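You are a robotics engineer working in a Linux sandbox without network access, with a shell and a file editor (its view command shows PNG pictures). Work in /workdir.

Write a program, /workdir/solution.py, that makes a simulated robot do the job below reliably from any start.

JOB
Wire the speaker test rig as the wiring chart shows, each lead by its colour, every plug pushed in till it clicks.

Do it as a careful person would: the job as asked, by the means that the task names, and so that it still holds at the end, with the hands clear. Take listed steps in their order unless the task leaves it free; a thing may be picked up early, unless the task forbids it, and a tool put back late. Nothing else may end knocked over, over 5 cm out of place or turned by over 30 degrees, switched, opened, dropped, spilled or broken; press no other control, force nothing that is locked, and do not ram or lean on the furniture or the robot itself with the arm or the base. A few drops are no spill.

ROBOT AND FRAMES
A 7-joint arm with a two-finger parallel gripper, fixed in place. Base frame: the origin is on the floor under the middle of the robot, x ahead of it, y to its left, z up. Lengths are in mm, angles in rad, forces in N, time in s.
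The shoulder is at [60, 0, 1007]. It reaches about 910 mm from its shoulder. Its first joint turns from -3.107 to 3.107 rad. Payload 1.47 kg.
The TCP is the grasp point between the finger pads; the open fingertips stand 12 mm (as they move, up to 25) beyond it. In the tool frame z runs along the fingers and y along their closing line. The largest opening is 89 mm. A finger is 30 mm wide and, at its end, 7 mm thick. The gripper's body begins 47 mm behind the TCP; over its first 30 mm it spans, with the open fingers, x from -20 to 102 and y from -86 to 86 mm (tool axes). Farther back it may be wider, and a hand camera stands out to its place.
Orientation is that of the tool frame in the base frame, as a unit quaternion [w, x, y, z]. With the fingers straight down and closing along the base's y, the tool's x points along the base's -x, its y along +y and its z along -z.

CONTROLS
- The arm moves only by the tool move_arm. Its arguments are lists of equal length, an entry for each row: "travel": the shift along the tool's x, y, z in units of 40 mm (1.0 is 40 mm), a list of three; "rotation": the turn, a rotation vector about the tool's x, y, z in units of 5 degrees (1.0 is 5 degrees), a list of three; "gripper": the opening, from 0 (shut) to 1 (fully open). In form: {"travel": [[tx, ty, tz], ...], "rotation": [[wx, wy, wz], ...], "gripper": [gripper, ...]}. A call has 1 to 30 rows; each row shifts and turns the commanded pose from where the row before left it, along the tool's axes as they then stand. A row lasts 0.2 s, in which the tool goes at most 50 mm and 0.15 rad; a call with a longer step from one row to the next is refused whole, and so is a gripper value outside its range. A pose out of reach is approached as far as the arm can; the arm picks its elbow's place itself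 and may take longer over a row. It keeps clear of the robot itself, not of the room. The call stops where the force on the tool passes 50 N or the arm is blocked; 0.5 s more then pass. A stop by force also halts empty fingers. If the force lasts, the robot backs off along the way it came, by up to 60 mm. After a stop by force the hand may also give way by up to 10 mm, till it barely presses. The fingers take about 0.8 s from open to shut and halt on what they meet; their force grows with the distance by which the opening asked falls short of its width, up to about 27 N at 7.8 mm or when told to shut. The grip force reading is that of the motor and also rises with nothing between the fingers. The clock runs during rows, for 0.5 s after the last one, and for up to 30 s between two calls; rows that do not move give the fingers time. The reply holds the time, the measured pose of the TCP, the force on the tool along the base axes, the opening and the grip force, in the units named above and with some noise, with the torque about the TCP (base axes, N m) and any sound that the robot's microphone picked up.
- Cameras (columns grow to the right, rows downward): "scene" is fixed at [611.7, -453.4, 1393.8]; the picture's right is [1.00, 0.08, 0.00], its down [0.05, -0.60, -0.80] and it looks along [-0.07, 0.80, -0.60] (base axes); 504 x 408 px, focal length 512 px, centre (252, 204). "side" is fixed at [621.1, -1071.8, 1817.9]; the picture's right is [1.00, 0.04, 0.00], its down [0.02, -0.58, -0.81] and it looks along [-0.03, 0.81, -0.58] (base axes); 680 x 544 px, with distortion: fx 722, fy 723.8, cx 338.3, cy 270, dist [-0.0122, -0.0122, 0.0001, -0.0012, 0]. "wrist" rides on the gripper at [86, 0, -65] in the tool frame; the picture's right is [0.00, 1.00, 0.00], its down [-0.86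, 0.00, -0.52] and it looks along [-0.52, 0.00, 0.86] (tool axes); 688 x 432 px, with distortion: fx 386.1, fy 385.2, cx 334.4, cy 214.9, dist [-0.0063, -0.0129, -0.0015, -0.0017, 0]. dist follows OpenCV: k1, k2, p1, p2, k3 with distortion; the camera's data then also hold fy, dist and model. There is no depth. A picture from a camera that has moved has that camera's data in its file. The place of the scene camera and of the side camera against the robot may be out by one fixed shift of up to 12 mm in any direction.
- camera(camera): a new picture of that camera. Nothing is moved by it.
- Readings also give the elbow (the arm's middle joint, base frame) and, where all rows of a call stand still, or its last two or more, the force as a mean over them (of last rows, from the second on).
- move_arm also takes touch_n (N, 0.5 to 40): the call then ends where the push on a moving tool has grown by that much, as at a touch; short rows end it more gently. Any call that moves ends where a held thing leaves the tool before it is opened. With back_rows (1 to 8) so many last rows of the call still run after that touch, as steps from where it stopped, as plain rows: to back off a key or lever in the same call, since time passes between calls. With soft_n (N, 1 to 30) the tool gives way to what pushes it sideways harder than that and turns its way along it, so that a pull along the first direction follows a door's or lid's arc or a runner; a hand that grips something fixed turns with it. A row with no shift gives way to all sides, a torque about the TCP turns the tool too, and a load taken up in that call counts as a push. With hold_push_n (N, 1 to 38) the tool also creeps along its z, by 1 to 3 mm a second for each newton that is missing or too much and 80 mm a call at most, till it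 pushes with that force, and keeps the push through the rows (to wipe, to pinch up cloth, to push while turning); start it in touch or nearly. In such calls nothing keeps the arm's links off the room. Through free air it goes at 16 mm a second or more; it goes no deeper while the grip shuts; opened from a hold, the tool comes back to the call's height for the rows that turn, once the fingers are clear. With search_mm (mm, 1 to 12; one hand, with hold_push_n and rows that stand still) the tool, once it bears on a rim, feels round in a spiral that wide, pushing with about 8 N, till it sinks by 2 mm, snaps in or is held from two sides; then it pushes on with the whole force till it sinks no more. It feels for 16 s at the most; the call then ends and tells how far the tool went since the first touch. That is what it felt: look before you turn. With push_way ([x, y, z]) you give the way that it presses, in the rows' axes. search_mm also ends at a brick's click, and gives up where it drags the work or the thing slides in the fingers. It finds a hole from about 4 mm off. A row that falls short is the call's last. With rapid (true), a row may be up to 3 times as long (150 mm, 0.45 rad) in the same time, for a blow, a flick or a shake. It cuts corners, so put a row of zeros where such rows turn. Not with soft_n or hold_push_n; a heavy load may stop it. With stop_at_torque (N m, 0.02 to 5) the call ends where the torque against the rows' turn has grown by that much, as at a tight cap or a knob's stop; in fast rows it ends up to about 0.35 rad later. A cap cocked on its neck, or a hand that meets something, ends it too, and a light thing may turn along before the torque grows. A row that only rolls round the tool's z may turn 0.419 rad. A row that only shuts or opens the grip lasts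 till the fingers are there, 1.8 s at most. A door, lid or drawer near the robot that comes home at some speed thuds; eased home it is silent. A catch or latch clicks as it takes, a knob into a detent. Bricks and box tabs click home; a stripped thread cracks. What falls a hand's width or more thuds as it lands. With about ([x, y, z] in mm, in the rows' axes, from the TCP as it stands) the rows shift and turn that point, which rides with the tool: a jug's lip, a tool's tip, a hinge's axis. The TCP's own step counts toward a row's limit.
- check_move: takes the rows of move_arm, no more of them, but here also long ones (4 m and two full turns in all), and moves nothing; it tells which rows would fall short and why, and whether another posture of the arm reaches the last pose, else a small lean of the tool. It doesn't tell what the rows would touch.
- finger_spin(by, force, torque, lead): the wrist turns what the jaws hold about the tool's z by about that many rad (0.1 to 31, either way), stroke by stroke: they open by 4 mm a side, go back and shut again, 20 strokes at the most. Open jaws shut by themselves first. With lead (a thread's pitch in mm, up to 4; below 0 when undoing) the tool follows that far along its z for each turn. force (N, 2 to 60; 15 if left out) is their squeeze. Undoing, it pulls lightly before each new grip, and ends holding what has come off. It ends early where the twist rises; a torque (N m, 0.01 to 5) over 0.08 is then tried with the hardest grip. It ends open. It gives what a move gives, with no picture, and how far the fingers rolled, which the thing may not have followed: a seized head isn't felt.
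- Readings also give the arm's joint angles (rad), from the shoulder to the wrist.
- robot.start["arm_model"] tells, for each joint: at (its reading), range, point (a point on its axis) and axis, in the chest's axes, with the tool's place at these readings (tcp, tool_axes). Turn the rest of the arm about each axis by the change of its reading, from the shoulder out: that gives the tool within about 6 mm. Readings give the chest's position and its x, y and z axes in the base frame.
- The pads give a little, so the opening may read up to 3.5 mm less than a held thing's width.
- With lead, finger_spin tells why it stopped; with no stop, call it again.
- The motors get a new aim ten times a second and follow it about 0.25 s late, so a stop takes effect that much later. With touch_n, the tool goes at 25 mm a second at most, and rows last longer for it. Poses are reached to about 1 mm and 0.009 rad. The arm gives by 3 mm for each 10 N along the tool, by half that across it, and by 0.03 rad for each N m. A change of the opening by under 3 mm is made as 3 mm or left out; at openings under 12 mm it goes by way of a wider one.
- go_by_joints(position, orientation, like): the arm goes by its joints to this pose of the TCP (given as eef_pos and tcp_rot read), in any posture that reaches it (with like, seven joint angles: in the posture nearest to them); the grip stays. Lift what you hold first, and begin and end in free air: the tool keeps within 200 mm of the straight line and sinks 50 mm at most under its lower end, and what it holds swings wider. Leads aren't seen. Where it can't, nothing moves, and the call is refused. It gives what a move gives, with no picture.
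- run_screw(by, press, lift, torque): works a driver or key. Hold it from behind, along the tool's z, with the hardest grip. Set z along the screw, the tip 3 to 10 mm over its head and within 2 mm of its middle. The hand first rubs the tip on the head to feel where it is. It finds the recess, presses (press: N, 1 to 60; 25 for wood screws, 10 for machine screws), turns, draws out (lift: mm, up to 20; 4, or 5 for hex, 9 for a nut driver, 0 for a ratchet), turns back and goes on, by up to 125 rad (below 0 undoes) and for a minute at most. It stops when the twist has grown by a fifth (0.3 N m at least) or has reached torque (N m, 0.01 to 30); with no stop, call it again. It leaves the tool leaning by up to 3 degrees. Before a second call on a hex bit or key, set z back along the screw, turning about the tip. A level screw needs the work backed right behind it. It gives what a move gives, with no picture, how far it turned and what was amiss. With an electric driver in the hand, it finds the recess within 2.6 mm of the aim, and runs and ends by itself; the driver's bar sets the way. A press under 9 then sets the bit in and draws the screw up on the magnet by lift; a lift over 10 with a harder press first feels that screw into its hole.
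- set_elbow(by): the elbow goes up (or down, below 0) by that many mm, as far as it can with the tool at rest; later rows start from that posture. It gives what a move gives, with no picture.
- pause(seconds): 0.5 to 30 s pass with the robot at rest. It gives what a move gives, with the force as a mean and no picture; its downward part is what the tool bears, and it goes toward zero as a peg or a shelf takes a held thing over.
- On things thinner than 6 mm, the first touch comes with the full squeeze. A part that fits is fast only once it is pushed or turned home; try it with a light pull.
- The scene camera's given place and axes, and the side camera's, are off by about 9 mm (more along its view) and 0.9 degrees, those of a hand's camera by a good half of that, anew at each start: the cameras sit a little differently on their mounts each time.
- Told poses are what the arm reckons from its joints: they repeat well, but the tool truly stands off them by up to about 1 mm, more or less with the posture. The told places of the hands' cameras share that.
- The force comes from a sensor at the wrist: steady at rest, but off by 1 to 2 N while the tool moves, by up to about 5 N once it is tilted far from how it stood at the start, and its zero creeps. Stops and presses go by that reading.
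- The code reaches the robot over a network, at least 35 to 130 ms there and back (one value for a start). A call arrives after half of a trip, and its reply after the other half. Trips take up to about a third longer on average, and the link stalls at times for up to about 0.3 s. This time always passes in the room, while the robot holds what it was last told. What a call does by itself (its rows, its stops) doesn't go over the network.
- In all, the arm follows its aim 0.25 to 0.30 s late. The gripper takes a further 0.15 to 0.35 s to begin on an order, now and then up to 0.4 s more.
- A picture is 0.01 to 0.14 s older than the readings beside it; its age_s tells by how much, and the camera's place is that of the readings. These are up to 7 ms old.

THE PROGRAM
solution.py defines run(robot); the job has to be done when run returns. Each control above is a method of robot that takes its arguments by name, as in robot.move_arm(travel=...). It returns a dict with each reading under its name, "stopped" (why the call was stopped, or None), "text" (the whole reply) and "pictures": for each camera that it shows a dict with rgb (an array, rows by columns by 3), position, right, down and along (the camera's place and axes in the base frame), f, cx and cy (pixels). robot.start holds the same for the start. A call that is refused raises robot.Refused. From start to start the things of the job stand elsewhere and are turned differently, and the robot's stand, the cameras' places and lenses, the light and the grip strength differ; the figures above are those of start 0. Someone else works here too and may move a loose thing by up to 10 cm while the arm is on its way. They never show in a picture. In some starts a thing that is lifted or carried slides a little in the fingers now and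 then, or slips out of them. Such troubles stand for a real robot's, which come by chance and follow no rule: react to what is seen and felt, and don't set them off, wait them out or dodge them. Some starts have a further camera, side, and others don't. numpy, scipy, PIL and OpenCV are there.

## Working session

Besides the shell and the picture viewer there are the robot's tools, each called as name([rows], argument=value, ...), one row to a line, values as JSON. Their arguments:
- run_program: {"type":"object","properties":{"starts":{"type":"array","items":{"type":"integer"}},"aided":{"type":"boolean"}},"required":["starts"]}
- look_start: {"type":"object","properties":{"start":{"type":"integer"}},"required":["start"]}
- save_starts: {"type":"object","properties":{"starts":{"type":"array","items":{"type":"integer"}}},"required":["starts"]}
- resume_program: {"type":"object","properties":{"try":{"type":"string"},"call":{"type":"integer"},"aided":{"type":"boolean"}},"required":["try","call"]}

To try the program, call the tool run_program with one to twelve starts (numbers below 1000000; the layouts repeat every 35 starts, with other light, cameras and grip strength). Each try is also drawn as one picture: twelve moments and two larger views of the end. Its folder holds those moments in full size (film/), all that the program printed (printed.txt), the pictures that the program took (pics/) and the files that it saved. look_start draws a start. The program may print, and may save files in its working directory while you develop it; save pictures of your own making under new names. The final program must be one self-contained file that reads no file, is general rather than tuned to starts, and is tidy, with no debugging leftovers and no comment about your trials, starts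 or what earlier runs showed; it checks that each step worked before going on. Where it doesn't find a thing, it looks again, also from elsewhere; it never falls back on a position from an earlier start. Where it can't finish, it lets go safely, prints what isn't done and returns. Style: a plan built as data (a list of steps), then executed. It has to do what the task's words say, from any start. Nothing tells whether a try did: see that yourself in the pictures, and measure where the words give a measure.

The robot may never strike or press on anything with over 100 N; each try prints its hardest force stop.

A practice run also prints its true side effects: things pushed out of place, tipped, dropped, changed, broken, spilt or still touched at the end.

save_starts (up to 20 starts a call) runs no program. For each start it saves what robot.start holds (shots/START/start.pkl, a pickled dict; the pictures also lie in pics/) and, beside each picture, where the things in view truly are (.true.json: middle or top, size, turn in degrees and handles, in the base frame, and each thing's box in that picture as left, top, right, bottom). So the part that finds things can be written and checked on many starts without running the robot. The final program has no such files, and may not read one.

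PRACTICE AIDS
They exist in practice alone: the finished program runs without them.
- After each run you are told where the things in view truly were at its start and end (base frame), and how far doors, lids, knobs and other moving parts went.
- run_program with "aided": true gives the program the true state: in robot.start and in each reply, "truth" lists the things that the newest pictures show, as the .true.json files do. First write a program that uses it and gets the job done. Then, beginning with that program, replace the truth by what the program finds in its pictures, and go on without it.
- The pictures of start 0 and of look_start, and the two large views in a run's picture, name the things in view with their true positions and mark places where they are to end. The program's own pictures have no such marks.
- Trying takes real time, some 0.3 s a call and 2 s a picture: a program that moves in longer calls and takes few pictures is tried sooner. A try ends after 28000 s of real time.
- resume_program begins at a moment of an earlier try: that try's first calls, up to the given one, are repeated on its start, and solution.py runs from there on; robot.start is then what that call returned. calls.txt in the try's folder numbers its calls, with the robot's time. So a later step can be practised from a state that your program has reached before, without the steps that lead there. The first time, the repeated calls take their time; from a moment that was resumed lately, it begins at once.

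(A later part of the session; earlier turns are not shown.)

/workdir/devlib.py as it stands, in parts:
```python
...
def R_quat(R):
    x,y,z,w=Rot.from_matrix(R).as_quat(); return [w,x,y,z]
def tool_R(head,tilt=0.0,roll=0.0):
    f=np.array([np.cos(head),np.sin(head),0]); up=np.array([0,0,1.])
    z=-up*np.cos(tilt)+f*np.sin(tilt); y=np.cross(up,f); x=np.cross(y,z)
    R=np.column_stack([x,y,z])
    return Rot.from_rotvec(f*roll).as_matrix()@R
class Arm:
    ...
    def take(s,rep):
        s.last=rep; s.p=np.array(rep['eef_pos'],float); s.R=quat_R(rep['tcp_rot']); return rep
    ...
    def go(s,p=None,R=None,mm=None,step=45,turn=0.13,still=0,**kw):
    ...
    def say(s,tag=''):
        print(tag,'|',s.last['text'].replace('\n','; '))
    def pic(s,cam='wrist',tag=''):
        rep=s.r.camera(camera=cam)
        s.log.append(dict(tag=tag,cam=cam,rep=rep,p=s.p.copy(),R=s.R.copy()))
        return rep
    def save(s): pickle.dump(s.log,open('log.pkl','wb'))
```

```bash
cd /workdir; ls -R runs/004_start0 | head -60; cut -c1-420 runs/004_start0/printed.txt | grep -v "^\['stop\|^taken" | head -40; cat runs/004_start0/calls.txt | cut -c1-200 | head -8
cat > mont.py <<'EOF'
import sys,cv2,numpy as np
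out=sys.argv[1]; cols=int(sys.argv[2]); fs=sys.argv[3:]
ims=[cv2.imread(f) for f in fs]; h=max(i.shape[0] for i in ims); w=max(i.shape[1] for i in ims)
rows=(len(ims)+cols-1)//cols; M=np.zeros((rows*h,cols*w,3),np.uint8)
for k,(i,f) in enumerate(zip(ims,fs)):
    if 'wrist' in f: i=np.ascontiguousarray(i[::-1,::-1])
    cv2.putText(i,f.split('/')[-1][:-4],(5,20),0,0.6,(0,255,0),2)
    M[k//cols*h:k//cols*h+i.shape[0],k%cols*w:k%cols*w+i.shape[1]]=i
cv2.imwrite(out,M)
EOF
python3 mont.py tmp/a.png 3 $(ls runs/004_start0/pics/*wrist.png | tail -12)
```

```text
runs/004_start0:
calls.txt
film
film.png
log.pkl
pics
printed.txt
solution.py

runs/004_start0/film:
00_0s.png
01_6s.png
02_6s.png
03_11s.png
04_11s.png
05_18s.png
06_18s.png
07_19s.png
08_19s.png
09_21s.png
10_21s.png
11_21s.png

runs/004_start0/pics:
000_scene.json
000_scene.png
000_side.json
000_side.png
000_wrist.json
000_wrist.png
002_wrist.json
002_wrist.png
004_wrist.json
004_wrist.png
007_wrist.json
007_wrist.png
009_wrist.json
009_wrist.png
011_wrist.json
011_wrist.png
013_wrist.json
013_wrist.png
016_wrist.json
016_wrist.png
018_wrist.json
018_wrist.png
020_wrist.json
020_wrist.png
022_wrist.json
022_wrist.png
025_wrist.json
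025_wrist.png
026_scene.json
026_scene.png
027_side.json
027_side.png
029_wrist.json
029_wrist.png
030_scene.json
030_scene.png
[{'name': 'white lead', 'centre': [621.0, 112.0, 743.0], 'corners': [[578.0, 107.0, 742.0], [624.0, 71.0, 742.0], [681.0, 137.0, 747.0], [641.0, 173.0, 747.0]], 'top_z': 747.0}, {'name': 'white plug', 'centre': [663.0, 197.0, 747.0], 'size': [14.0, 14.0, 70.0], 'yaw': -43.0, 'tilt': 90, 'foot_top_z': [740.0, 754.0]}]
[632.75  206.875 747.   ] 47.91673082647937
[ 605.9  177.2 1000. ] | time: 2.5; eef_pos: [591.7, 168.6, 1005.9]; tcp_rot: [-0.148, -0.376, 0.912, -0.066]; wrist_force: [0.0, 0.0, 0.1]; moment: [0.0, 0.0, 0.0]; opening: 88.7; gripper_force: 0.0; joint angles: [2.936, -1.274, -1.22, 0.988, -1.482, 2.346, -3.061]; elbow: [339.1, -7.9, 1109.9]; out of reach, approached as far as the arm can: row 7 (row 7: joint 7 at its end (1 is at the shoulder); short by 18.0 mm
err [-14.2416029   -8.58813683   5.9       ] [-0.00886575 -0.02330691  0.05275445] 1.3650846481323242
[565.7 132.7 950. ] | time: 3.9; eef_pos: [565.0, 132.7, 950.4]; tcp_rot: [0.002, -0.406, 0.914, 0.001]; wrist_force: [-0.1, 0.2, 0.7]; moment: [-0.05, 0.0, 0.0]; opening: 88.7; gripper_force: 0.0; joint angles: [2.44, -1.592, -1.061, 1.745, -1.497, 2.072, -2.922]; elbow: [314.0, -155.0, 1026.0]; joints allow a turn about the tool's z of: [5.934, 0.0]; chest position: [0.0, -0.1, 1006.8]; chest axes: [[1.0, -0.0001, 
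err [-0.72900725  0.04215793  0.4       ] [-0.00020337 -0.00446698  0.00026215] 2.641634941101074
[509.5 264.3 900. ] | time: 5.6; eef_pos: [510.1, 264.5, 899.3]; tcp_rot: [-0.002, -0.404, 0.915, -0.001]; wrist_force: [0.3, 0.5, -0.1]; moment: [-0.07, 0.04, 0.0]; opening: 88.7; gripper_force: 0.1; joint angles: [2.656, -1.634, -1.169, 1.819, -1.529, 1.979, -2.642]; elbow: [341.9, -94.0, 1009.1]; joints allow a turn about the tool's z of: [5.76, -0.349]; chest position: [0.0, -0.1, 1006.8]; chest axes: [[1.0, 0.00
err [ 0.64070241  0.1845726  -0.7       ] [0.00020335 0.00446652 0.00472864] 3.919320583343506
[528.1 314.8 830. ] | time: 7.0; eef_pos: [527.7, 314.6, 830.1]; tcp_rot: [0.158, -0.399, 0.9, 0.071]; wrist_force: [0.1, 0.3, 0.1]; moment: [-0.03, 0.02, 0.0]; opening: 88.7; gripper_force: 0.0; joint angles: [2.482, -1.676, -1.431, 2.059, -1.78, 1.445, -2.59]; elbow: [323.1, -138.0, 984.1]; joints allow a turn about the tool's z of: [5.585, -0.349]; chest position: [0.0, -0.1, 1006.8]; chest axes: [[1.0, 0.0, 0.0],
err [-0.42636238 -0.22820492  0.1       ] [-0.00113214  0.00073364  0.00191223] 5.155453681945801
[602.3 247.8 830. ] | time: 8.6; eef_pos: [602.4, 247.5, 830.8]; tcp_rot: [0.159, -0.402, 0.899, 0.072]; wrist_force: [0.0, 0.2, -0.1]; moment: [-0.03, 0.01, -0.01]; opening: 88.7; gripper_force: 0.0; joint angles: [2.4, -1.693, -1.417, 1.909, -1.74, 1.421, -2.833]; elbow: [309.9, -158.9, 980.0]; joints allow a turn about the tool's z of: [5.934, -0.175]; chest position: [0.0, -0.1, 1006.8]; chest axes: [[1.0, 0.0, 0
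err [ 0.05647969 -0.30721217  0.8       ] [-0.00322451 -0.00176043 -0.00411118] 6.438803434371948
[676.6 180.8 830. ] | time: 10.1; eef_pos: [676.2, 181.0, 830.0]; tcp_rot: [0.159, -0.401, 0.899, 0.071]; wrist_force: [0.3, 0.0, -0.1]; moment: [0.0, 0.05, 0.01]; opening: 88.7; gripper_force: 0.1; joint angles: [2.396, -1.695, -1.393, 1.681, -1.702, 1.41, -3.067]; elbow: [310.1, -159.9, 980.1]; joints allow a turn about the tool's z of: [6.109, 0.0]; chest position: [0.0, -0.1, 1006.8]; chest axes: [[1.0, 0.0, 0.0]
err [-0.36067824  0.21378058  0.        ] [-0.00110803 -0.00110226 -0.00263008] 7.617016553878784
[750.8 113.8 830. ] | time: 11.1; eef_pos: [679.3, 177.8, 829.3]; tcp_rot: [0.157, -0.398, 0.901, 0.069]; wrist_force: [0.1, 0.0, 0.1]; moment: [0.0, 0.02, 0.01]; opening: 88.7; gripper_force: 0.0; joint angles: [2.384, -1.56, -1.508, 1.667, -1.581, 1.288, -3.06]; elbow: [308.9, -163.1, 1014.2]; out of reach, approached as far as the arm can: row 1 (row 1: joint 7 at its end (1 is at the shoulder); short by 29.0 mm a
err [-71.47783617  64.03477333  -0.7       ] [0.00212715 0.00431006 0.00401826] 8.649994373321533
[690.5  47.  880. ] | time: 12.1; eef_pos: [679.2, 177.9, 829.3]; tcp_rot: [0.158, -0.398, 0.901, 0.07]; wrist_force: [0.1, 0.1, 0.0]; moment: [-0.01, 0.02, 0.01]; opening: 88.7; gripper_force: 0.0; joint angles: [2.384, -1.56, -1.508, 1.669, -1.581, 1.288, -3.06]; elbow: [308.9, -162.9, 1013.0]; out of reach, approached as far as the arm can: row 1 (row 1: joint 7 at its end (1 is at the shoulder); short by 35.0 mm 
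err [-11.25894269 130.93021547 -50.7       ] [0.09045893 0.00165065 0.25028039] 9.620591163635254
[545.6 110.4 900. ] | time: 13.7; eef_pos: [545.6, 110.6, 900.0]; tcp_rot: [0.198, -0.398, 0.892, 0.087]; wrist_force: [0.0, 0.2, 0.2]; moment: [-0.03, 0.02, 0.0]; opening: 88.7; gripper_force: 0.1; joint angles: [1.862, -1.567, -1.337, 2.264, -1.491, 1.316, -2.978]; elbow: [192.9, -266.0, 1020.2]; joints allow a turn about the tool's z of: [6.109, 0.0]; chest position: [-0.1, -0.1, 1006.8]; chest axes: [[1.0, 0.0, 0
err [-0.02270943  0.20730531  0.        ] [ 0.00110768  0.00053542 -0.00330029] 10.895556211471558
[467.8 248.  880. ] | time: 15.3; eef_pos: [468.7, 248.2, 879.9]; tcp_rot: [0.168, -0.279, 0.944, 0.045]; wrist_force: [0.2, 0.2, 0.5]; moment: [-0.03, 0.06, 0.0]; opening: 88.7; gripper_force: 0.1; joint angles: [2.208, -1.386, -1.368, 2.351, -1.573, 1.363, -2.251]; elbow: [271.1, -199.2, 1071.0]; joints allow a turn about the tool's z of: [5.236, -0.698]; chest position: [0.0, -0.0, 1006.8]; chest axes: [[1.0, 0.00
err [ 0.89253109  0.16723722 -0.1       ] [ 0.00871103 -0.00058194 -0.00177069] 12.265790700912476
 | time: 18.3; eef_pos: [468.5, 248.0, 880.2]; tcp_rot: [0.168, -0.279, 0.944, 0.047]; wrist_force: [0.2, -0.1, 0.1]; mean force: [0.15, -0.13, 0.05]; moment: [0.01, 0.03, 0.01]; opening: 13.9; gripper_force: 0.1; joint angles: [2.204, -1.386, -1.368, 2.351, -1.571, 1.36, -2.255]; elbow: [270.9, -200.1, 1071.1]; joints allow a turn about the tool's z of: [5.236, -0.698]; chest position: [0.0, -0.1, 1006.8]; chest axe
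 | time: 21.2; eef_pos: [468.5, 248.0, 880.2]; tcp_rot: [0.168, -0.279, 0.944, 0.047]; wrist_force: [0.2, -0.1, 0.1]; mean force: [0.15, -0.11, 0.1]; moment: [0.01, 0.03, 0.01]; opening: 0.0; gripper_force: 21.8; joint angles: [2.204, -1.386, -1.368, 2.351, -1.571, 1.36, -2.255]; elbow: [270.9, -200.1, 1071.1]; joints allow a turn about the tool's z of: [5.236, -0.698]; chest position: [0.0, -0.1, 1006.8]; chest axes
1 2.5 s move_arm
2 2.6 s camera
3 3.9 s move_arm
4 4.1 s camera
5 5.6 s move_arm
6 5.7 s camera
7 7.0 s move_arm
8 7.1 s camera
```

View /workdir/tmp/a.png

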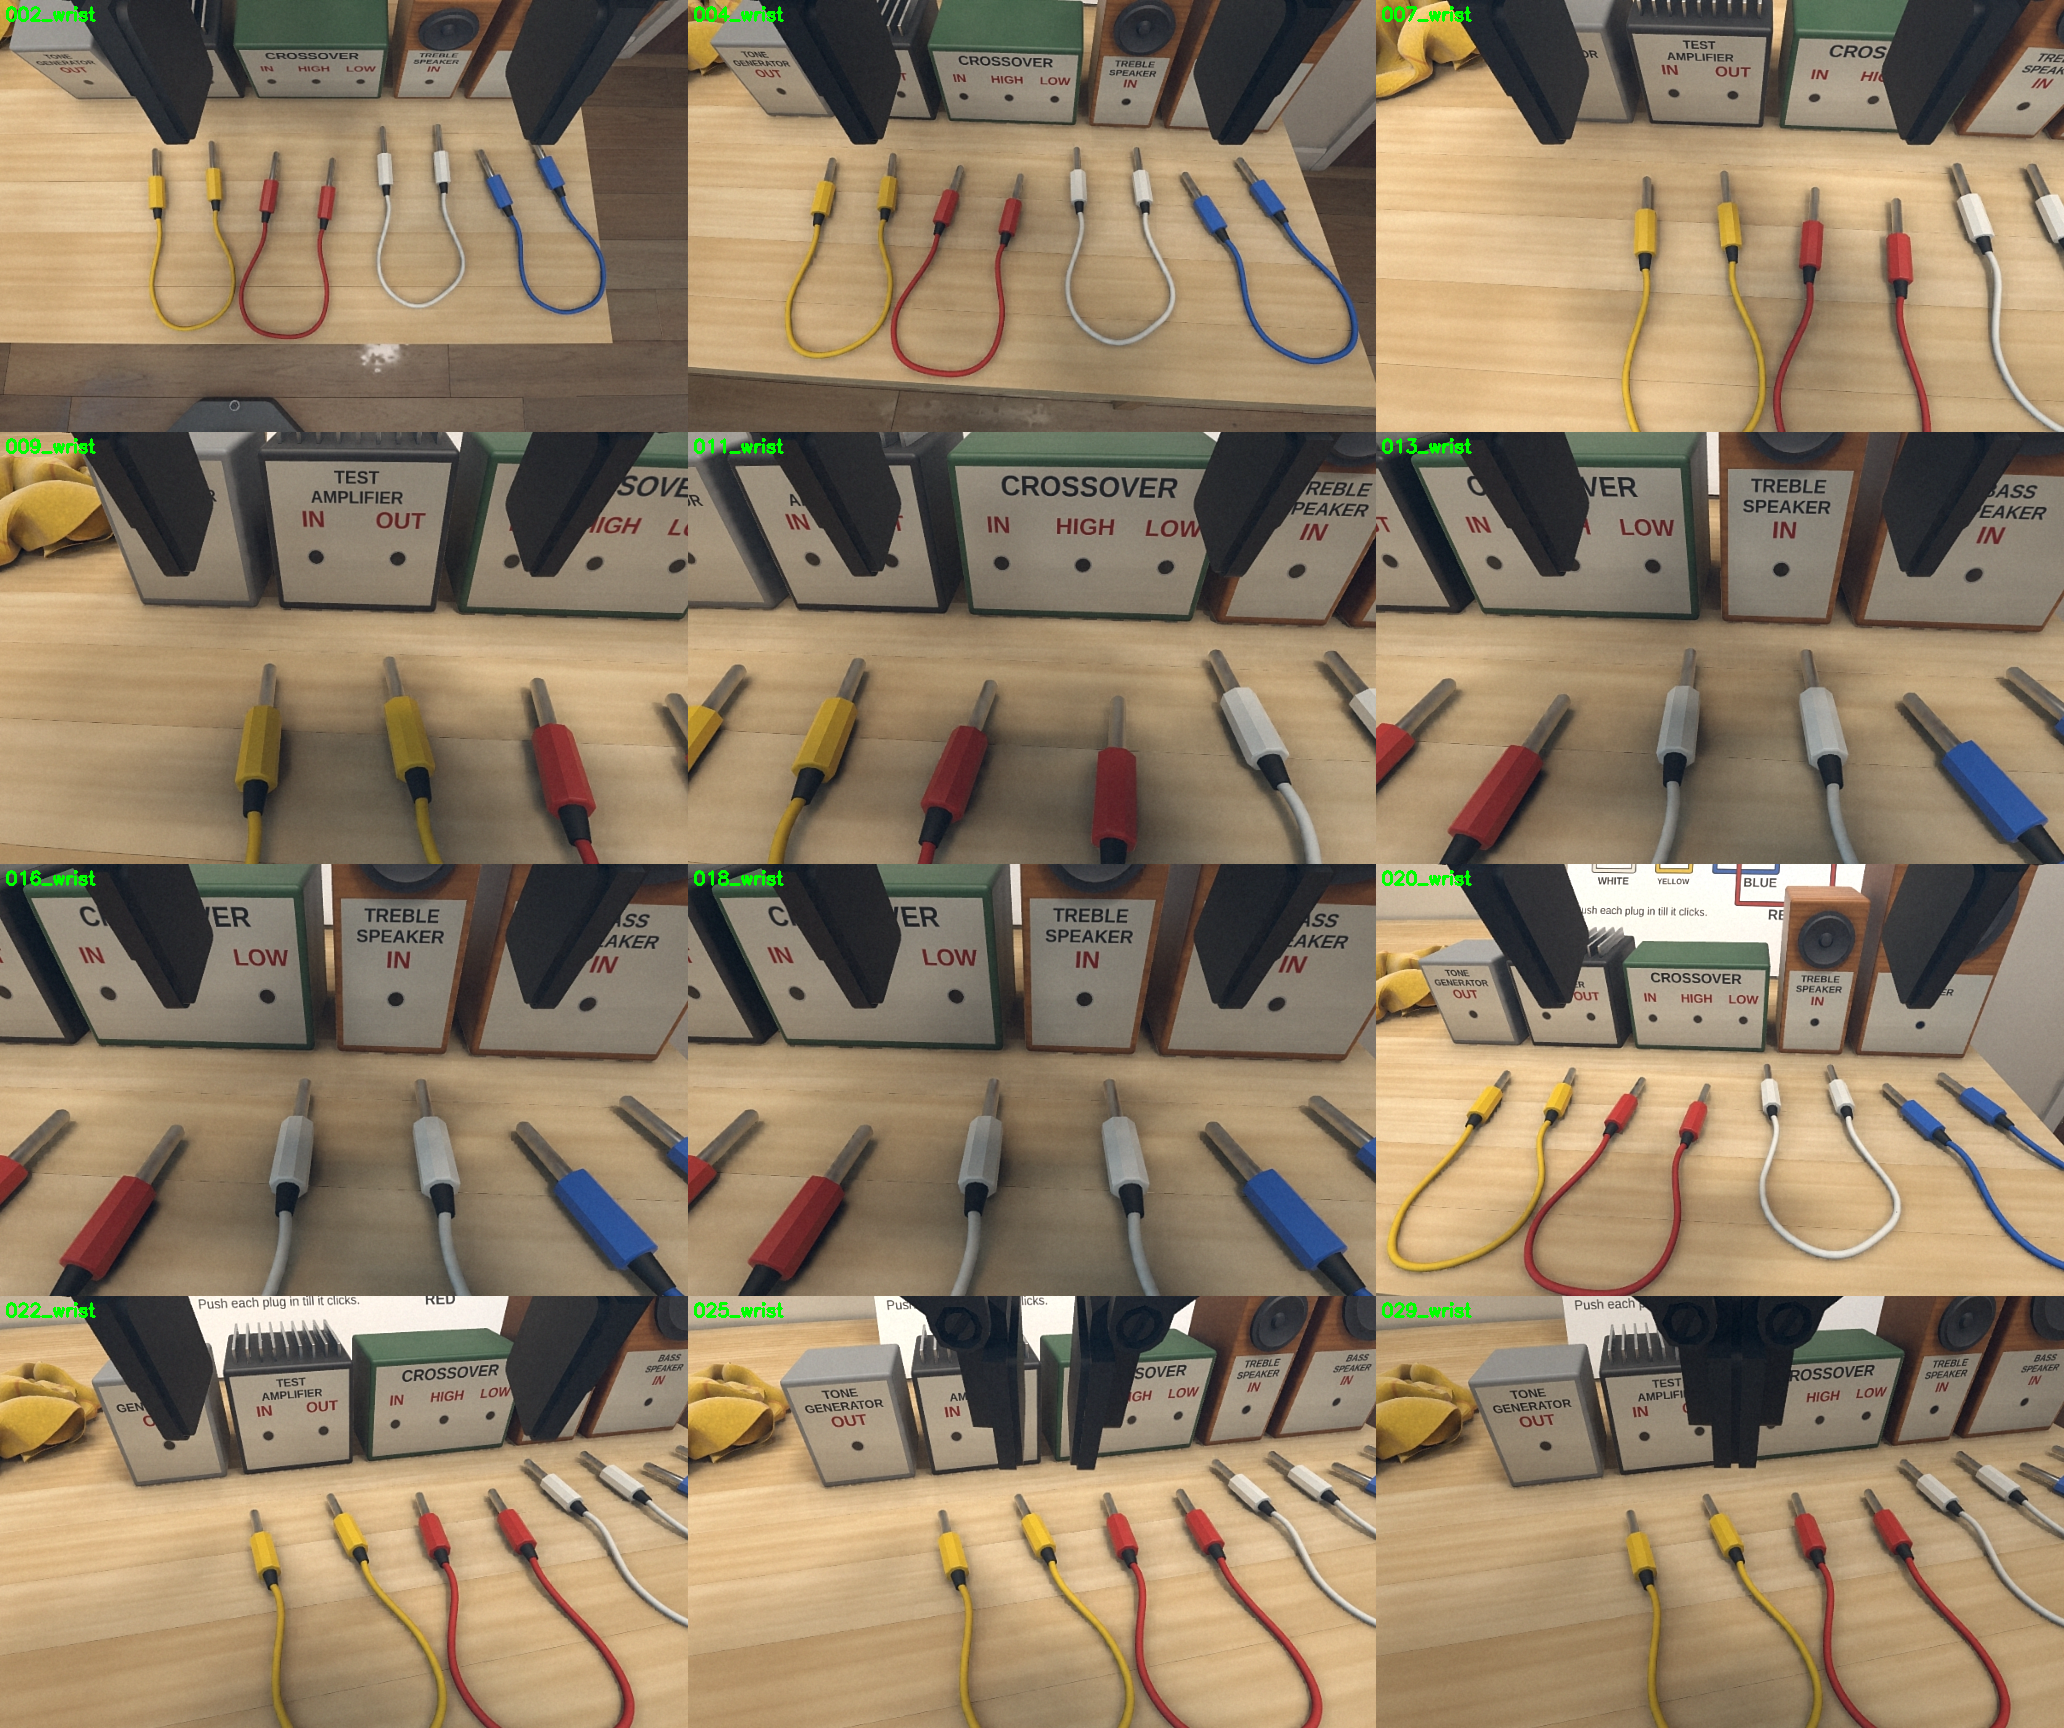

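```bash
cd /workdir; grep -o "out of reach.*chest position" runs/004_start0/printed.txt | head -3; cat > kin.py <<'EOF'
import numpy as np, pickle
from scipy.spatial.transform import Rotation as Rot
from scipy.optimize import least_squares
from devlib import *
class Kin:
    def __init__(s,start):
        m=start['arm_model']; s.at=np.array(m['at']); s.rng=np.array(m['range']); s.pt=np.array(m['point']); s.ax=np.array(m['axis']); s.ax/=np.linalg.norm(s.ax,axis=1)[:,None]
        s.tcp=np.array(m['tcp']); s.R0=np.array(m['tool_axes']).T; s.c=np.array(start['chest position'])
    def fk(s,q):
        R=np.eye(3); t=np.zeros(3); pts=[];axs=[]
        for i in range(7):
            pts.append(R@s.pt[i]+t+s.c); axs.append(R@s.ax[i])
            Q=Rot.from_rotvec(s.ax[i]*(q[i]-s.at[i])).as_matrix()
            t=R@(s.pt[i]-Q@s.pt[i])+t; R=R@Q
        return R@s.tcp+t+s.c,R@s.R0,np.array(pts),np.array(axs)
    def ik(s,p,R,q0,fix=None):
        def res(q):
            P,Q,_,_=s.fk(q); e=np.r_[(P-p)/100,Rot.from_matrix(Q@R.T).as_rotvec(),1e-3*(q-q0)]
            return e if fix is None else np.r_[e,q[fix[0]]-fix[1]]
        r=least_squares(res,q0); return r.x,np.abs(r.fun[:6]).max()
if __name__=='__main__':
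    st=pickle.load(open('shots/0/start.pkl','rb')); k=Kin(st)
    print(k.fk([2.48,-1.676,-1.431,2.059,-1.78,1.445,-2.59])[0])
    print(k.fk([0,0,0,0,0,0,0]))
    for p,h in [((780,130,790),43),((500,420,790),43),((640,100,760),43),((400,250,760),43)]:
      print(p)
      for j3 in [-1.2,-0.6,0,0.6,1.2]:
        q,e=k.ik(np.array(p),tool_R(np.radians(h),np.radians(22)),np.array([0.3-j3,0.5,j3,1.8,0,1.2,2.6]),(2,j3))
        print(j3,q.round(2),round(e,4),k.fk(q)[2][3].round())
EOF
python3 kin.py; for i in 0 1 2 3 7 11 21 28; do python3 -c "
import pickle
s=pickle.load(open('shots/$i/start.pkl','rb')); print(s['joint angles'],s['elbow'],s['eef_pos'])"; done
```

```text
out of reach, approached as far as the arm can', "joints allow a turn about the tool's z of", 'chest position
out of reach, approached as far as the arm can: row 7 (row 7: joint 7 at its end (1 is at the shoulder); short by 18.0 mm and 0.052 rad); joints allow a turn about the tool's z of: [6.109, 0.0]; chest position
out of reach, approached as far as the arm can', "joints allow a turn about the tool's z of", 'chest position
[528.12003157 313.87613841 830.15098172]
(array([-4.11003612e+01, -7.55255263e-02,  1.88910300e+03]), array([[-1.00000220e+00,  1.20973151e-04, -1.70733371e-04],
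       [-1.21895072e-04, -1.00000071e+00,  1.29723949e-04],
       [-1.70167641e-04,  1.27764476e-04,  1.00000172e+00]]), array([[ 6.00000000e+01, -1.00000000e-01,  1.00680000e+03],
       [ 6.00000000e+01, -1.00000000e-01,  1.00680000e+03],
       [ 5.99471591e+01, -9.66011568e-02,  1.29979955e+03],
       [ 1.12438182e+02, -4.91187450e-02,  1.29981713e+03],
       [ 3.48692563e+01, -5.30936255e-02,  1.64233748e+03],
       [ 3.48692563e+01, -5.30936255e-02,  1.64233748e+03],
       [-4.11052368e+01, -2.00953113e-02,  1.73930271e+03]]), array([[ 0.00000000e+00,  0.00000000e+00,  1.00000000e+00],
       [-2.18844888e-05,  1.00000000e+00,  0.00000000e+00],
       [-5.21953893e-05,  5.34891447e-06,  9.99999999e-01],
       [-1.84674841e-05,  9.99999998e-01, -5.52626279e-05],
       [-1.02367206e-04,  2.33694696e-05,  9.99999994e-01],
       [-8.32644384e-06,  9.99999996e-01, -8.98470152e-05],
       [-1.70733073e-04,  1.29723722e-04,  9.99999977e-01]]))
(780, 130, 790)
-1.2 [ 0.75  1.31 -1.2   1.22  1.56  1.18  1.9 ] 0.0 [ 304.  160. 1064.]
-0.6 [ 0.51  1.02 -0.6   1.24  1.    0.85  1.99] 0.0 [ 313.  107. 1123.]
0 [0.14 0.92 0.   1.3  0.37 0.64 2.26] 0.0 [ 322.   36. 1144.]
0.6 [-0.27  1.02  0.6   1.29 -0.41  0.65  2.68] 0.0 [ 330.  -45. 1123.]
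1.2 [-0.53  1.35  1.2   1.23 -1.16  0.93  2.97] 0.0 [ 335. -105. 1054.]
(500, 420, 790)
-1.2 [ 1.8   1.07 -1.2   1.91  1.5   0.81  2.28] 0.0 [  48.  270. 1130.]
-0.6 [ 1.37  0.64 -0.6   1.96  0.9   0.35  2.51] 0.0 [ 131.  201. 1215.]
0 [ 0.76  0.53 -0.    2.03 -0.02  0.2   3.17] 0.0 [ 199.  133. 1234.]
0.6 [ 0.16  0.64  0.6   1.96 -0.92  0.36  3.81] 0.0 [ 263.   62. 1215.]
1.2 [-0.27  1.07  1.2   1.91 -1.5   0.82  4.03] 0.0 [ 330.  -23. 1131.]
(640, 100, 760)
-1.2 [ 1.12  1.1  -1.2   1.92  1.65  1.06  1.55] 0.0 [ 223.  221. 1122.]
-0.6 [ 0.7   0.68 -0.6   1.94  1.2   0.58  1.63] 0.0 [ 246.  117. 1208.]
0 [0.16 0.57 0.   2.   0.71 0.32 1.9 ] 0.0 [ 259.   33. 1225.]
0.6 [-0.49  0.69  0.6   2.03 -0.38  0.25  2.7 ] 0.0 [ 268.  -76. 1206.]
1.2 [-0.96  1.2   1.2   1.93 -1.37  0.73  3.26] 0.0 [ 260. -202. 1095.]
(400, 250, 760)
-1.2 [ 2.    0.64 -1.2   2.53  1.74  0.51  1.74] 0.0 [  25.  194. 1230.]
-0.6 [ 1.42  0.31 -0.6   2.51  1.65  0.13  1.64] 0.0 [ 109.  124. 1273.]
0 [ 0.47  0.24  0.    2.68 -0.61 -0.18  3.48] 0.0 [ 167.   55. 1279.]
0.6 [ 0.21  0.28  0.6   2.61  1.06 -0.19  2.07] 0.0001 [ 174.   55. 1276.]
1.2 [-0.31  0.67  1.2   2.47  1.47 -0.58  1.48] 0.0 [ 261.  -14. 1226.]
[1.349, -0.812, -0.75, 2.105, -0.522, 1.677, -2.426] [54.0, -189.9, 1235.9] [388.1, 50.4, 1093.1]
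[1.07, -0.593, -0.436, 2.304, -0.243, 1.393, -2.398] [19.9, -120.0, 1277.1] [345.8, 155.2, 1042.7]
[-0.794, -0.26, 0.377, 2.15, 0.101, 1.234, 2.681] [54.0, 34.2, 1303.1] [438.5, -148.4, 1016.1]
[0.859, 0.052, 0.003, 1.625, 0.0, 1.461, -2.281] [103.9, 51.3, 1297.1] [381.0, 374.7, 1090.9]
[1.018, -0.342, 0.005, 2.033, 0.002, 1.45, -2.121] [33.8, -42.0, 1300.9] [255.9, 321.2, 1089.8]
[1.173, -0.38, 0.012, 2.091, 0.005, 1.431, -1.96] [36.1, -54.9, 1299.0] [197.0, 339.3, 1080.9]
[-0.66, 0.031, -0.066, 1.84, 0.002, 1.272, 2.416] [106.0, -40.0, 1298.1] [425.1, -323.1, 1024.3]
[1.335, -0.386, 0.003, 2.114, 0.003, 1.412, -1.805] [45.1, -60.0, 1297.7] [143.1, 355.8, 1074.5]
```

```bash
cd /workdir; cat > cam.py <<'EOF'
import numpy as np, cv2
class Cam:
    def __init__(s,d):
        s.rgb=d['rgb']; s.C=np.array(d['position'],float); R=np.column_stack([d['right'],d['down'],d['along']]); u,_,vt=np.linalg.svd(R); s.R=u@vt
        s.K=np.array([[d['f'],0,d['cx']],[0,d.get('fy',d['f']),d['cy']],[0,0,1.]]); s.D=np.array(d.get('dist',np.zeros(5)),float)
    def proj(s,P):
        P=np.asarray(P,float); X=(P-s.C)@s.R; x=X[...,0]/X[...,2]; y=X[...,1]/X[...,2]; r2=x*x+y*y; k1,k2,p1,p2,k3=s.D
        g=1+k1*r2+k2*r2*r2+k3*r2**3
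        return np.stack([s.K[0,0]*(x*g+2*p1*x*y+p2*(r2+2*x*x))+s.K[0,2], s.K[1,1]*(y*g+p1*(r2+2*y*y)+2*p2*x*y)+s.K[1,2]],-1)
    def ray(s,uv):
        n=cv2.undistortPoints(np.array(uv,float).reshape(-1,1,2),s.K,s.D).reshape(-1,2); d=np.c_[n,np.ones(len(n))]@s.R.T
        return d/np.linalg.norm(d,axis=1)[:,None]
    def plane(s,uv,z):
        d=s.ray(uv); return s.C+d*((z-s.C[2])/d[:,2])[:,None]
def tri(obs):
    A=np.zeros((3,3));b=np.zeros(3)
    for c,uv in obs:
        d=c.ray(uv)[0]; M=np.eye(3)-np.outer(d,d); A+=M; b+=M@c.C
    return np.linalg.solve(A,b)
EOF
cat > m1.py <<'EOF'
import pickle,numpy as np
from cam import *
L=pickle.load(open('runs/004_start0/log.pkl','rb'))
W=[l for l in L if l['cam']=='wrist']
cams=[Cam(l['rep']['pictures']['wrist']) for l in W]
for l,c in zip(W,cams): print((l['R'].T@(c.C-l['p'])).round(2),(l['R'].T@c.R).round(4).T.tolist())
def o(k,x,y): return cams[k],(687-(x-k%3*688),431-(y-k//3*432))
H={'tone':[o(0,81,91),o(1,781,91),o(8,1473,1014),o(10,857,1445)],
'ampin':[o(2,1674,93),o(3,316,557),o(8,1546,1015),o(9,268,1435)],
'ampout':[o(2,1732,95),o(3,397,558),o(8,1591,1016),o(9,323,1430)],
'xin':[o(0,271,82),o(4,1001,563),o(8,1652,1017),o(9,395,1423)],
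'xhi':[o(0,313,81),o(4,1083,565),o(8,1697,1019),o(9,444,1419)],
'xlo':[o(0,356,81),o(4,1165,567),o(8,1743,1020),o(9,490,1415)],
'tre':[o(0,426,81),o(5,1781,569),o(8,1814,1022),o(10,1245,1409)],
'bass':[o(5,1973,575),o(8,1920,1025),o(10,1336,1402)]}
P=np.array([tri(v) for v in H.values()]); print(P.round(1))
r=P[-1]-P[0]; r[2]=0; r/=np.linalg.norm(r); f=np.cross([0,0,1],r); print(np.degrees(np.arctan2(f[1],f[0])))
B=np.array([r,f,[0,0,1]]); O=np.r_[P[4,:2],740]
print(((P-O)@B.T).round(1))
def face(k,x,y):
    c,uv=o(k,x,y); d=c.ray(uv)[0]; t=((O-c.C)@f)/(d@f); return (B@(c.C+t*d-O)).round()
print('tone',face(10,778,1370),face(10,901,1363),face(10,823,1484))
print('amp',face(3,260,452),face(3,459,455),face(3,280,608))
print('xo',face(8,1623,963),face(8,1772,966),face(8,1629,1049))
print('tre',face(8,1789,896),face(8,1868,898),face(8,1777,1051))
print('bass',face(8,1857,1053),face(8,1965,1057))
c=cams[0]
for x,y in [(0,343),(612,343),(585,150)]: print('table',(B@(c.plane(o(0,x,y)[1],740)[0]-O)).round())
for t in W[0]['rep']['truth']: print(t['name'],(B@(np.array(t['centre'])-O)).round())
S=[Cam(l['rep']['pictures'][l['cam']]) for l in L if l['cam']!='wrist']
for s in S[:2]:
    im=s.rgb[...,::-1].copy()
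    for z in range(100,240,20):
        uv=s.proj(O+B.T@np.array([240,0,z])); cv2.circle(im,tuple(uv.round().astype(int)),1,(0,255,0),-1)
    cv2.imwrite('tmp/s%d.png'%im.shape[0],cv2.resize(im,None,fx=2,fy=2))
EOF
python3 m1.py
```

```text
[ 86.    -0.55 -63.53] [[-0.0032, 1.0, 0.0002], [-0.8553, -0.0026, -0.5181], [-0.5181, -0.0018, 0.8553]]
[ 86.23  -1.34 -63.89] [[-0.003, 1.0, 0.0001], [-0.8572, -0.0026, -0.515], [-0.515, -0.0016, 0.8572]]
[ 85.99   0.34 -63.42] [[-0.0007, 1.0, 0.0013], [-0.8563, 0.0, -0.5164], [-0.5164, -0.0015, 0.8563]]
[ 86.7   -0.36 -63.3 ] [[-0.0011, 1.0, 0.0024], [-0.8553, 0.0003, -0.5182], [-0.5182, -0.0026, 0.8553]]
[ 86.56  -0.63 -63.41] [[-0.0017, 1.0, 0.0026], [-0.8562, -0.0002, -0.5167], [-0.5166, -0.0031, 0.8562]]
[ 86.37  -1.04 -63.59] [[-0.0008, 1.0, 0.0027], [-0.856, 0.0007, -0.517], [-0.517, -0.0027, 0.856]]
[ 86.34  -0.27 -63.94] [[-0.0001, 1.0, 0.0017], [-0.8552, 0.0008, -0.5183], [-0.5183, -0.0015, 0.8552]]
[ 8.610e+01 -8.000e-02 -6.393e+01] [[0.0005, 1.0, 0.0021], [-0.8564, 0.0015, -0.5163], [-0.5163, -0.0016, 0.8564]]
[ 86.32  -0.59 -63.8 ] [[-0.0008, 1.0, 0.0022], [-0.8561, 0.0004, -0.5167], [-0.5167, -0.0023, 0.8561]]
[ 86.3   -0.38 -63.72] [[-0.0, 1.0, -0.0002], [-0.8558, -0.0001, -0.5173], [-0.5173, 0.0001, 0.8558]]
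[ 86.18  -0.61 -63.69] [[0.0004, 1.0, 0.0018], [-0.856, 0.0013, -0.517], [-0.517, -0.0014, 0.856]]
[ 86.21  -0.47 -63.7 ] [[0.0004, 1.0, 0.0018], [-0.856, 0.0013, -0.517], [-0.517, -0.0014, 0.856]]
[[515.9 429.8 777.2]
 [569.9 388.1 772.1]
 [600.  358.8 771.9]
 [638.7 316.1 773.6]
 [667.3 287.5 773.5]
 [695.7 258.8 773.7]
 [741.5 214.2 773.2]
 [804.9 147.7 773.9]]
45.694689767369994
[[-207.8   -3.9   37.2]
 [-139.9    3.9   32.1]
 [ -98.     4.    31.9]
 [ -40.5    0.5   33.6]
 [   0.     0.    33.5]
 [  40.4   -0.8   33.7]
 [ 104.3   -0.7   33.2]
 [ 196.1   -3.9   33.9]]
tone [-241.    0.   91.] [-168.    0.   90.] [-242.    0.    6.]
amp [-161.    0.   82.] [-76.  -0.  82.] [-162.   -0.    2.]
xo [-59.   0.  83.] [65. -0. 83.] [-65.   0.   1.]
tre [ 74.  -0. 136.] [132.   0. 135.] [75. -0.  3.]
bass [149.  -0.   2.] [248.  -0.   1.]
table [-281. -230.    0.]
table [ 260. -239.    0.]
table [263. -57.   0.]
white lead [  89. -158.    3.]
white plug [ 60. -68.   7.]
white plug [114. -66.   7.]
yellow lead [-117. -174.    3.]
yellow plug [-156.  -87.    7.]
yellow plug [-102.  -81.    7.]
blue lead [ 219. -167.    3.]
blue plug [163. -90.   7.]
blue plug [215. -72.   7.]
red lead [ -33. -186.    3.]
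red plug [-48. -92.   7.]
red plug [   6. -100.    7.]
```

View /workdir/tmp/s408.png

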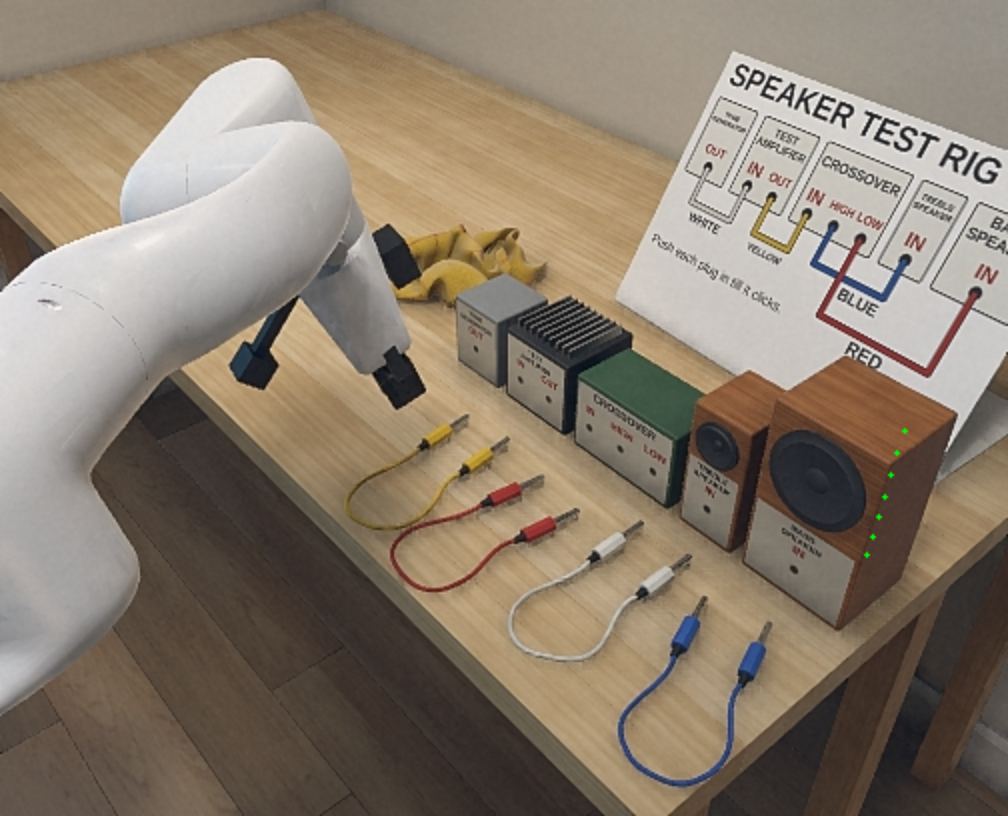

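```bash
cd /workdir; cat > exp2.py <<'EOF'
def run(robot):
    a=Arm(robot)
    head=np.radians(45.7); f=np.array([np.cos(head),np.sin(head),0]); r=np.cross(f,[0,0,1]); O=np.array([667.3,287.5,740]); Z=np.array([0,0,1.])
    W=lambda u,v,w:O+u*r+v*f+w*Z
    rep=a.take(robot.go_by_joints(position=W(0,-150,260).tolist(),orientation=R_quat(tool_R(head,0)),like=[1.3,0.8,-1.0,1.8,1.0,1.0,2.0])); a.say('gbj')
    for mm,tilt in [(30,0),(14,0),(30,22),(22,22),(14,22)]:
        R=tool_R(head,np.radians(tilt))
        a.go(W(-230,-90,80),R,mm=mm,still=3); a.go(W(-230,-90,36),R)
        a.go(W(-230,-90,10),R,step=1.0,touch_n=3); a.say('touch %s %s'%(mm,tilt))
        a.go(W(-230,-90,80),R)
    T=[t for t in robot.start['truth'] if t['name']=='white plug'][0]
    c=np.array(T['centre']); h=np.radians(T['yaw']+90); d=np.array([np.cos(h),np.sin(h),0])
    R=tool_R(h,np.radians(22))
    p=c-d*16; p[2]=740+29
    a.go(p+Z*60,R,mm=30); a.pic(); a.go(p,R,step=15); a.say('down'); a.pic(); a.pic('scene')
    a.go(mm=0,still=1); a.say('shut'); a.pic()
    for dz in [30,70,130,200,300]:
        a.go(p+Z*dz,R,step=15,still=3); a.say('lift'); a.pic('scene')
    a.pic(); a.pic('side')
    for dz in [200,130,70,30]:
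        a.go(p+Z*dz,R,step=15,still=3); a.say('lower'); a.pic('scene')
    a.save()
EOF
cat devlib.py exp2.py > solution.py
```

```text
(no output)
```

run_program(starts=[0], aided=true)

```text
start 0: the program ran to its end; ended at 69 s after 48 calls; force stops 0; side effects: rig white lead a is still touched; picture: runs/005_start0/film.png
truly, at the start (base frame, mm): white lead middle [621.0, 112.0, 743.0]; white plug middle [663.0, 197.0, 747.0], turned -43.0 degrees; white plug middle [703.0, 161.0, 747.0], turned -43.0 degrees; yellow lead middle [462.0, 245.0, 743.0]; yellow plug middle [495.0, 334.0, 747.0], turned -37.0 degrees; yellow plug middle [538.0, 301.0, 747.0], turned -37.0 degrees; blue lead middle [708.0, 15.0, 743.0]; blue plug middle [721.0, 109.0, 747.0], turned -25.0 degrees; blue plug middle [771.0, 86.0, 747.0], turned -25.0 degrees; red lead middle [514.0, 177.0, 743.0]; red plug middle [569.0, 255.0, 747.0], turned -52.0 degrees; red plug middle [602.0, 212.0, 747.0], turned -52.0 degrees
truly, at the end (base frame, mm): white lead middle [602.0, 116.0, 754.0]; white plug middle [663.0, 197.0, 777.0], turned -43.0 degrees; white plug middle [687.0, 136.0, 747.0], turned -57.0 degrees; yellow lead middle [462.0, 245.0, 743.0]; yellow plug middle [495.0, 334.0, 747.0], turned -37.0 degrees; yellow plug middle [538.0, 301.0, 747.0], turned -37.0 degrees; blue lead middle [708.0, 15.0, 743.0]; blue plug middle [721.0, 109.0, 747.0], turned -25.0 degrees; blue plug middle [771.0, 86.0, 747.0], turned -25.0 degrees; red lead middle [514.0, 177.0, 743.0]; red plug middle [569.0, 255.0, 747.0], turned -52.0 degrees; red plug middle [602.0, 212.0, 747.0], turned -52.0 degrees; wiring chart middle [874.0, 508.0, 873.0], turned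 -48.0 degrees
 z of: [1.047, -5.411]; chest position: [0.0, -0.1, 1006.8]; chest axes: [[1.0, 0.0, 0.0], [0.0, 1.0, 0.0], [0.0, 0.0, 1.0]]
lift | time: 58.8; eef_pos: [651.7, 185.1, 1068.3]; tcp_rot: [0.177, -0.391, 0.9, 0.077]; wrist_force: [0.4, 0.0, -0.3]; mean force: [0.31, 0.02, -0.12]; moment: [0.01, 0.05, 0.01]; opening: 13.6; gripper_force: 26.9; joint angles: [1.15, 0.459, -1.175, 1.545, 0.744, 1.185, 2.189]; elbow: [165.0, 115.1, 1261.1]; joints allow a turn about the tool's z of: [1.047, -5.411]; chest position: [0.0, -0.1, 1006.8]; chest axes: [[1.0, 0.0, 0.0], [0.0, 1.0, 0.0], [0.0, 0.0, 1.0]]
lower | time: 61.9; eef_pos: [651.8, 184.9, 968.7]; tcp_rot: [0.176, -0.39, 0.9, 0.077]; wrist_force: [0.3, 0.1, -0.1]; mean force: [0.33, 0.09, -0.18]; moment: [-0.02, 0.06, 0.02]; opening: 13.6; gripper_force: 26.6; joint angles: [1.15, 0.527, -1.103, 1.742, 0.874, 0.979, 2.054]; elbow: [170.9, 133.9, 1248.1]; joints allow a turn about the tool's z of: [1.047, -5.411]; chest position: [0.0, -0.1, 1006.8]; chest axes: [[1.0, 0.0, 0.0], [0.0, 1.0, 0.0], [0.0, 0.0, 1.0]]
lower | time: 64.3; eef_pos: [651.6, 185.6, 899.2]; tcp_rot: [0.174, -0.392, 0.9, 0.074]; wrist_force: [0.4, 0.1, 0.0]; mean force: [0.41, 0.06, -0.16]; moment: [-0.02, 0.07, 0.02]; opening: 13.6; gripper_force: 26.7; joint angles: [1.101, 0.614, -1.012, 1.812, 1.004, 0.871, 1.946]; elbow: [185.9, 151.0, 1230.1]; joints allow a turn about the tool's z of: [1.222, -5.411]; chest position: [0.0, -0.1, 1006.8]; chest axes: [[1.0, 0.0, 0.0], [0.0, 1.0, 0.0], [0.0, 0.0, 1.0]]
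lower | time: 66.7; eef_pos: [652.5, 185.0, 838.9]; tcp_rot: [0.174, -0.391, 0.9, 0.078]; wrist_force: [0.4, 0.3, 0.0]; mean force: [0.44, 0.21, -0.01]; moment: [-0.04, 0.07, 0.01]; opening: 13.6; gripper_force: 26.4; joint angles: [1.021, 0.695, -0.897, 1.833, 1.127, 0.787, 1.843]; elbow: [206.0, 159.9, 1211.0]; joints allow a turn about the tool's z of: [1.222, -6.283]; chest position: [0.0, -0.1, 1006.8]; chest axes: [[1.0, 0.0, 0.0], [0.0, 1.0, 0.0], [0.0, 0.0, 1.0]]
lower | time: 68.7; eef_pos: [651.9, 185.3, 799.0]; tcp_rot: [0.174, -0.391, 0.9, 0.078]; wrist_force: [0.3, 0.1, 0.0]; mean force: [0.33, 0.2, -0.07]; moment: [-0.02, 0.06, 0.02]; opening: 13.6; gripper_force: 26.7; joint angles: [0.99, 0.771, -0.848, 1.827, 1.23, 0.752, 1.772]; elbow: [219.1, 169.9, 1193.1]; joints allow a turn about the tool's z of: [1.222, -6.283]; chest position: [0.0, -0.1, 1006.8]; chest axes: [[1.0, 0.0, 0.0], [0.0, 1.0, 0.0], [0.0, 0.0, 1.0]]
```

```bash
cd /workdir; sed -e 's/; joints allow.*//' -e 's/tcp_rot[^;]*;//' runs/005_start0/printed.txt | head -12; ls runs/005_start0/pics/*.png | xargs -n1 basename | tr '\n' ' '; python3 mont.py tmp/a.png 4 $(ls runs/005_start0/pics/*scene.png | tail -10);  python3 mont.py tmp/b.png 2 $(ls runs/005_start0/pics/*wrist.png | tail -4)
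```

```text
gbj | time: 6.1; eef_pos: [562.6, 180.3, 1000.2];  wrist_force: [0.0, 0.1, 0.0]; moment: [-0.02, 0.01, 0.0]; opening: 88.7; gripper_force: 0.0; joint angles: [1.4, 0.534, -1.333, 1.674, 0.529, 1.363, 2.328]; elbow: [137.1, 149.1, 1252.9]; chest position: [0.0, -0.1, 1006.8]; chest axes: [[1.0, 0.0, 0.0], [0.0, 1.0, 0.0], [0.0, 0.0, 1.0]]
touch 30 0 | time: 13.1; eef_pos: [439.9, 384.7, 764.3];  wrist_force: [0.1, 0.0, 0.4]; moment: [-0.01, 0.02, 0.0]; opening: 29.6; gripper_force: 0.0; joint angles: [1.644, 0.838, -0.97, 1.892, 0.883, 0.913, 2.576]; elbow: [85.8, 240.2, 1181.1]
touch 14 0 | time: 20.1; eef_pos: [439.5, 383.6, 764.6];  wrist_force: [0.1, -0.1, 0.4]; moment: [0.0, 0.03, 0.0]; opening: 13.6; gripper_force: 0.1; joint angles: [1.637, 0.82, -0.956, 1.902, 0.867, 0.895, 2.581]; elbow: [87.0, 237.1, 1184.9]
touch 30 22 | time: 26.7; eef_pos: [439.5, 383.9, 768.3];  wrist_force: [-0.3, -0.2, 0.5]; moment: [0.01, 0.01, 0.01]; opening: 29.6; gripper_force: 0.1; joint angles: [1.667, 0.641, -0.806, 2.169, 1.335, 0.361, 2.154]; elbow: [77.9, 207.2, 1219.9]
touch 22 22 | time: 32.9; eef_pos: [440.2, 384.0, 768.4];  wrist_force: [0.2, -0.2, 0.5]; moment: [0.0, 0.05, 0.03]; opening: 21.6; gripper_force: 0.1; joint angles: [1.663, 0.641, -0.803, 2.168, 1.318, 0.356, 2.168]; elbow: [79.1, 207.0, 1219.9]
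touch 14 22 | time: 39.3; eef_pos: [439.9, 383.3, 768.5];  wrist_force: [0.1, -0.1, 0.7]; moment: [-0.01, 0.04, 0.01]; opening: 13.6; gripper_force: 0.1; joint angles: [1.66, 0.635, -0.796, 2.171, 1.312, 0.351, 2.171]; elbow: [79.0, 206.1, 1220.9]
down | time: 44.9; eef_pos: [652.7, 185.1, 770.0];  wrist_force: [0.3, -0.2, 0.2]; moment: [0.01, 0.04, 0.03]; opening: 29.6; gripper_force: 0.1; joint angles: [0.946, 0.819, -0.787, 1.813, 1.281, 0.716, 1.726]; elbow: [229.9, 171.9, 1180.1]
shut | time: 47.6; eef_pos: [653.4, 184.8, 769.2];  wrist_force: [0.2, 0.0, 0.1]; mean force: [0.22, 0.06, 0.07]; moment: [-0.01, 0.04, 0.01]; opening: 13.6; gripper_force: 26.9; joint angles: [0.942, 0.82, -0.785, 1.81, 1.283, 0.717, 1.726]; elbow: [231.0, 172.0, 1180.0]
lift | time: 49.5; eef_pos: [651.9, 185.3, 799.3];  wrist_force: [0.3, 0.1, -0.2]; mean force: [0.13, 0.08, -0.06]; moment: [0.0, 0.04, 0.02]; opening: 13.6; gripper_force: 27.2; joint angles: [0.981, 0.761, -0.831, 1.829, 1.208, 0.737, 1.78]; elbow: [219.1, 167.8, 1195.0]
lift | time: 51.5; eef_pos: [652.1, 185.2, 839.6];  wrist_force: [0.3, 0.0, -0.2]; mean force: [0.18, 0.01, -0.05]; moment: [0.0, 0.05, 0.02]; opening: 13.6; gripper_force: 26.7; joint angles: [1.037, 0.703, -0.918, 1.833, 1.143, 0.798, 1.84]; elbow: [204.9, 163.0, 1209.9]
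lift | time: 53.6; eef_pos: [652.1, 185.0, 898.9];  wrist_force: [0.3, 0.0, -0.1]; mean force: [0.22, -0.02, 0.09]; moment: [0.0, 0.06, 0.02]; opening: 13.6; gripper_force: 26.5; joint angles: [1.091, 0.611, -1.004, 1.812, 1.007, 0.869, 1.944]; elbow: [186.9, 149.0, 1231.3]
lift | time: 56.0; eef_pos: [652.0, 185.8, 969.3];  wrist_force: [0.2, 0.1, -0.1]; mean force: [0.12, 0.06, -0.04]; moment: [-0.02, 0.03, 0.01]; opening: 13.6; gripper_force: 26.7; joint angles: [1.159, 0.539, -1.117, 1.737, 0.876, 0.986, 2.056]; elbow: [171.1, 137.1, 1246.9]
000_scene.png 000_side.png 000_wrist.png 029_wrist.png 032_wrist.png 033_scene.png 035_wrist.png 037_scene.png 039_scene.png 041_scene.png 043_scene.png 045_scene.png 046_wrist.png 047_side.png 049_scene.png 051_scene.png 053_scene.png 055_scene.png 
```

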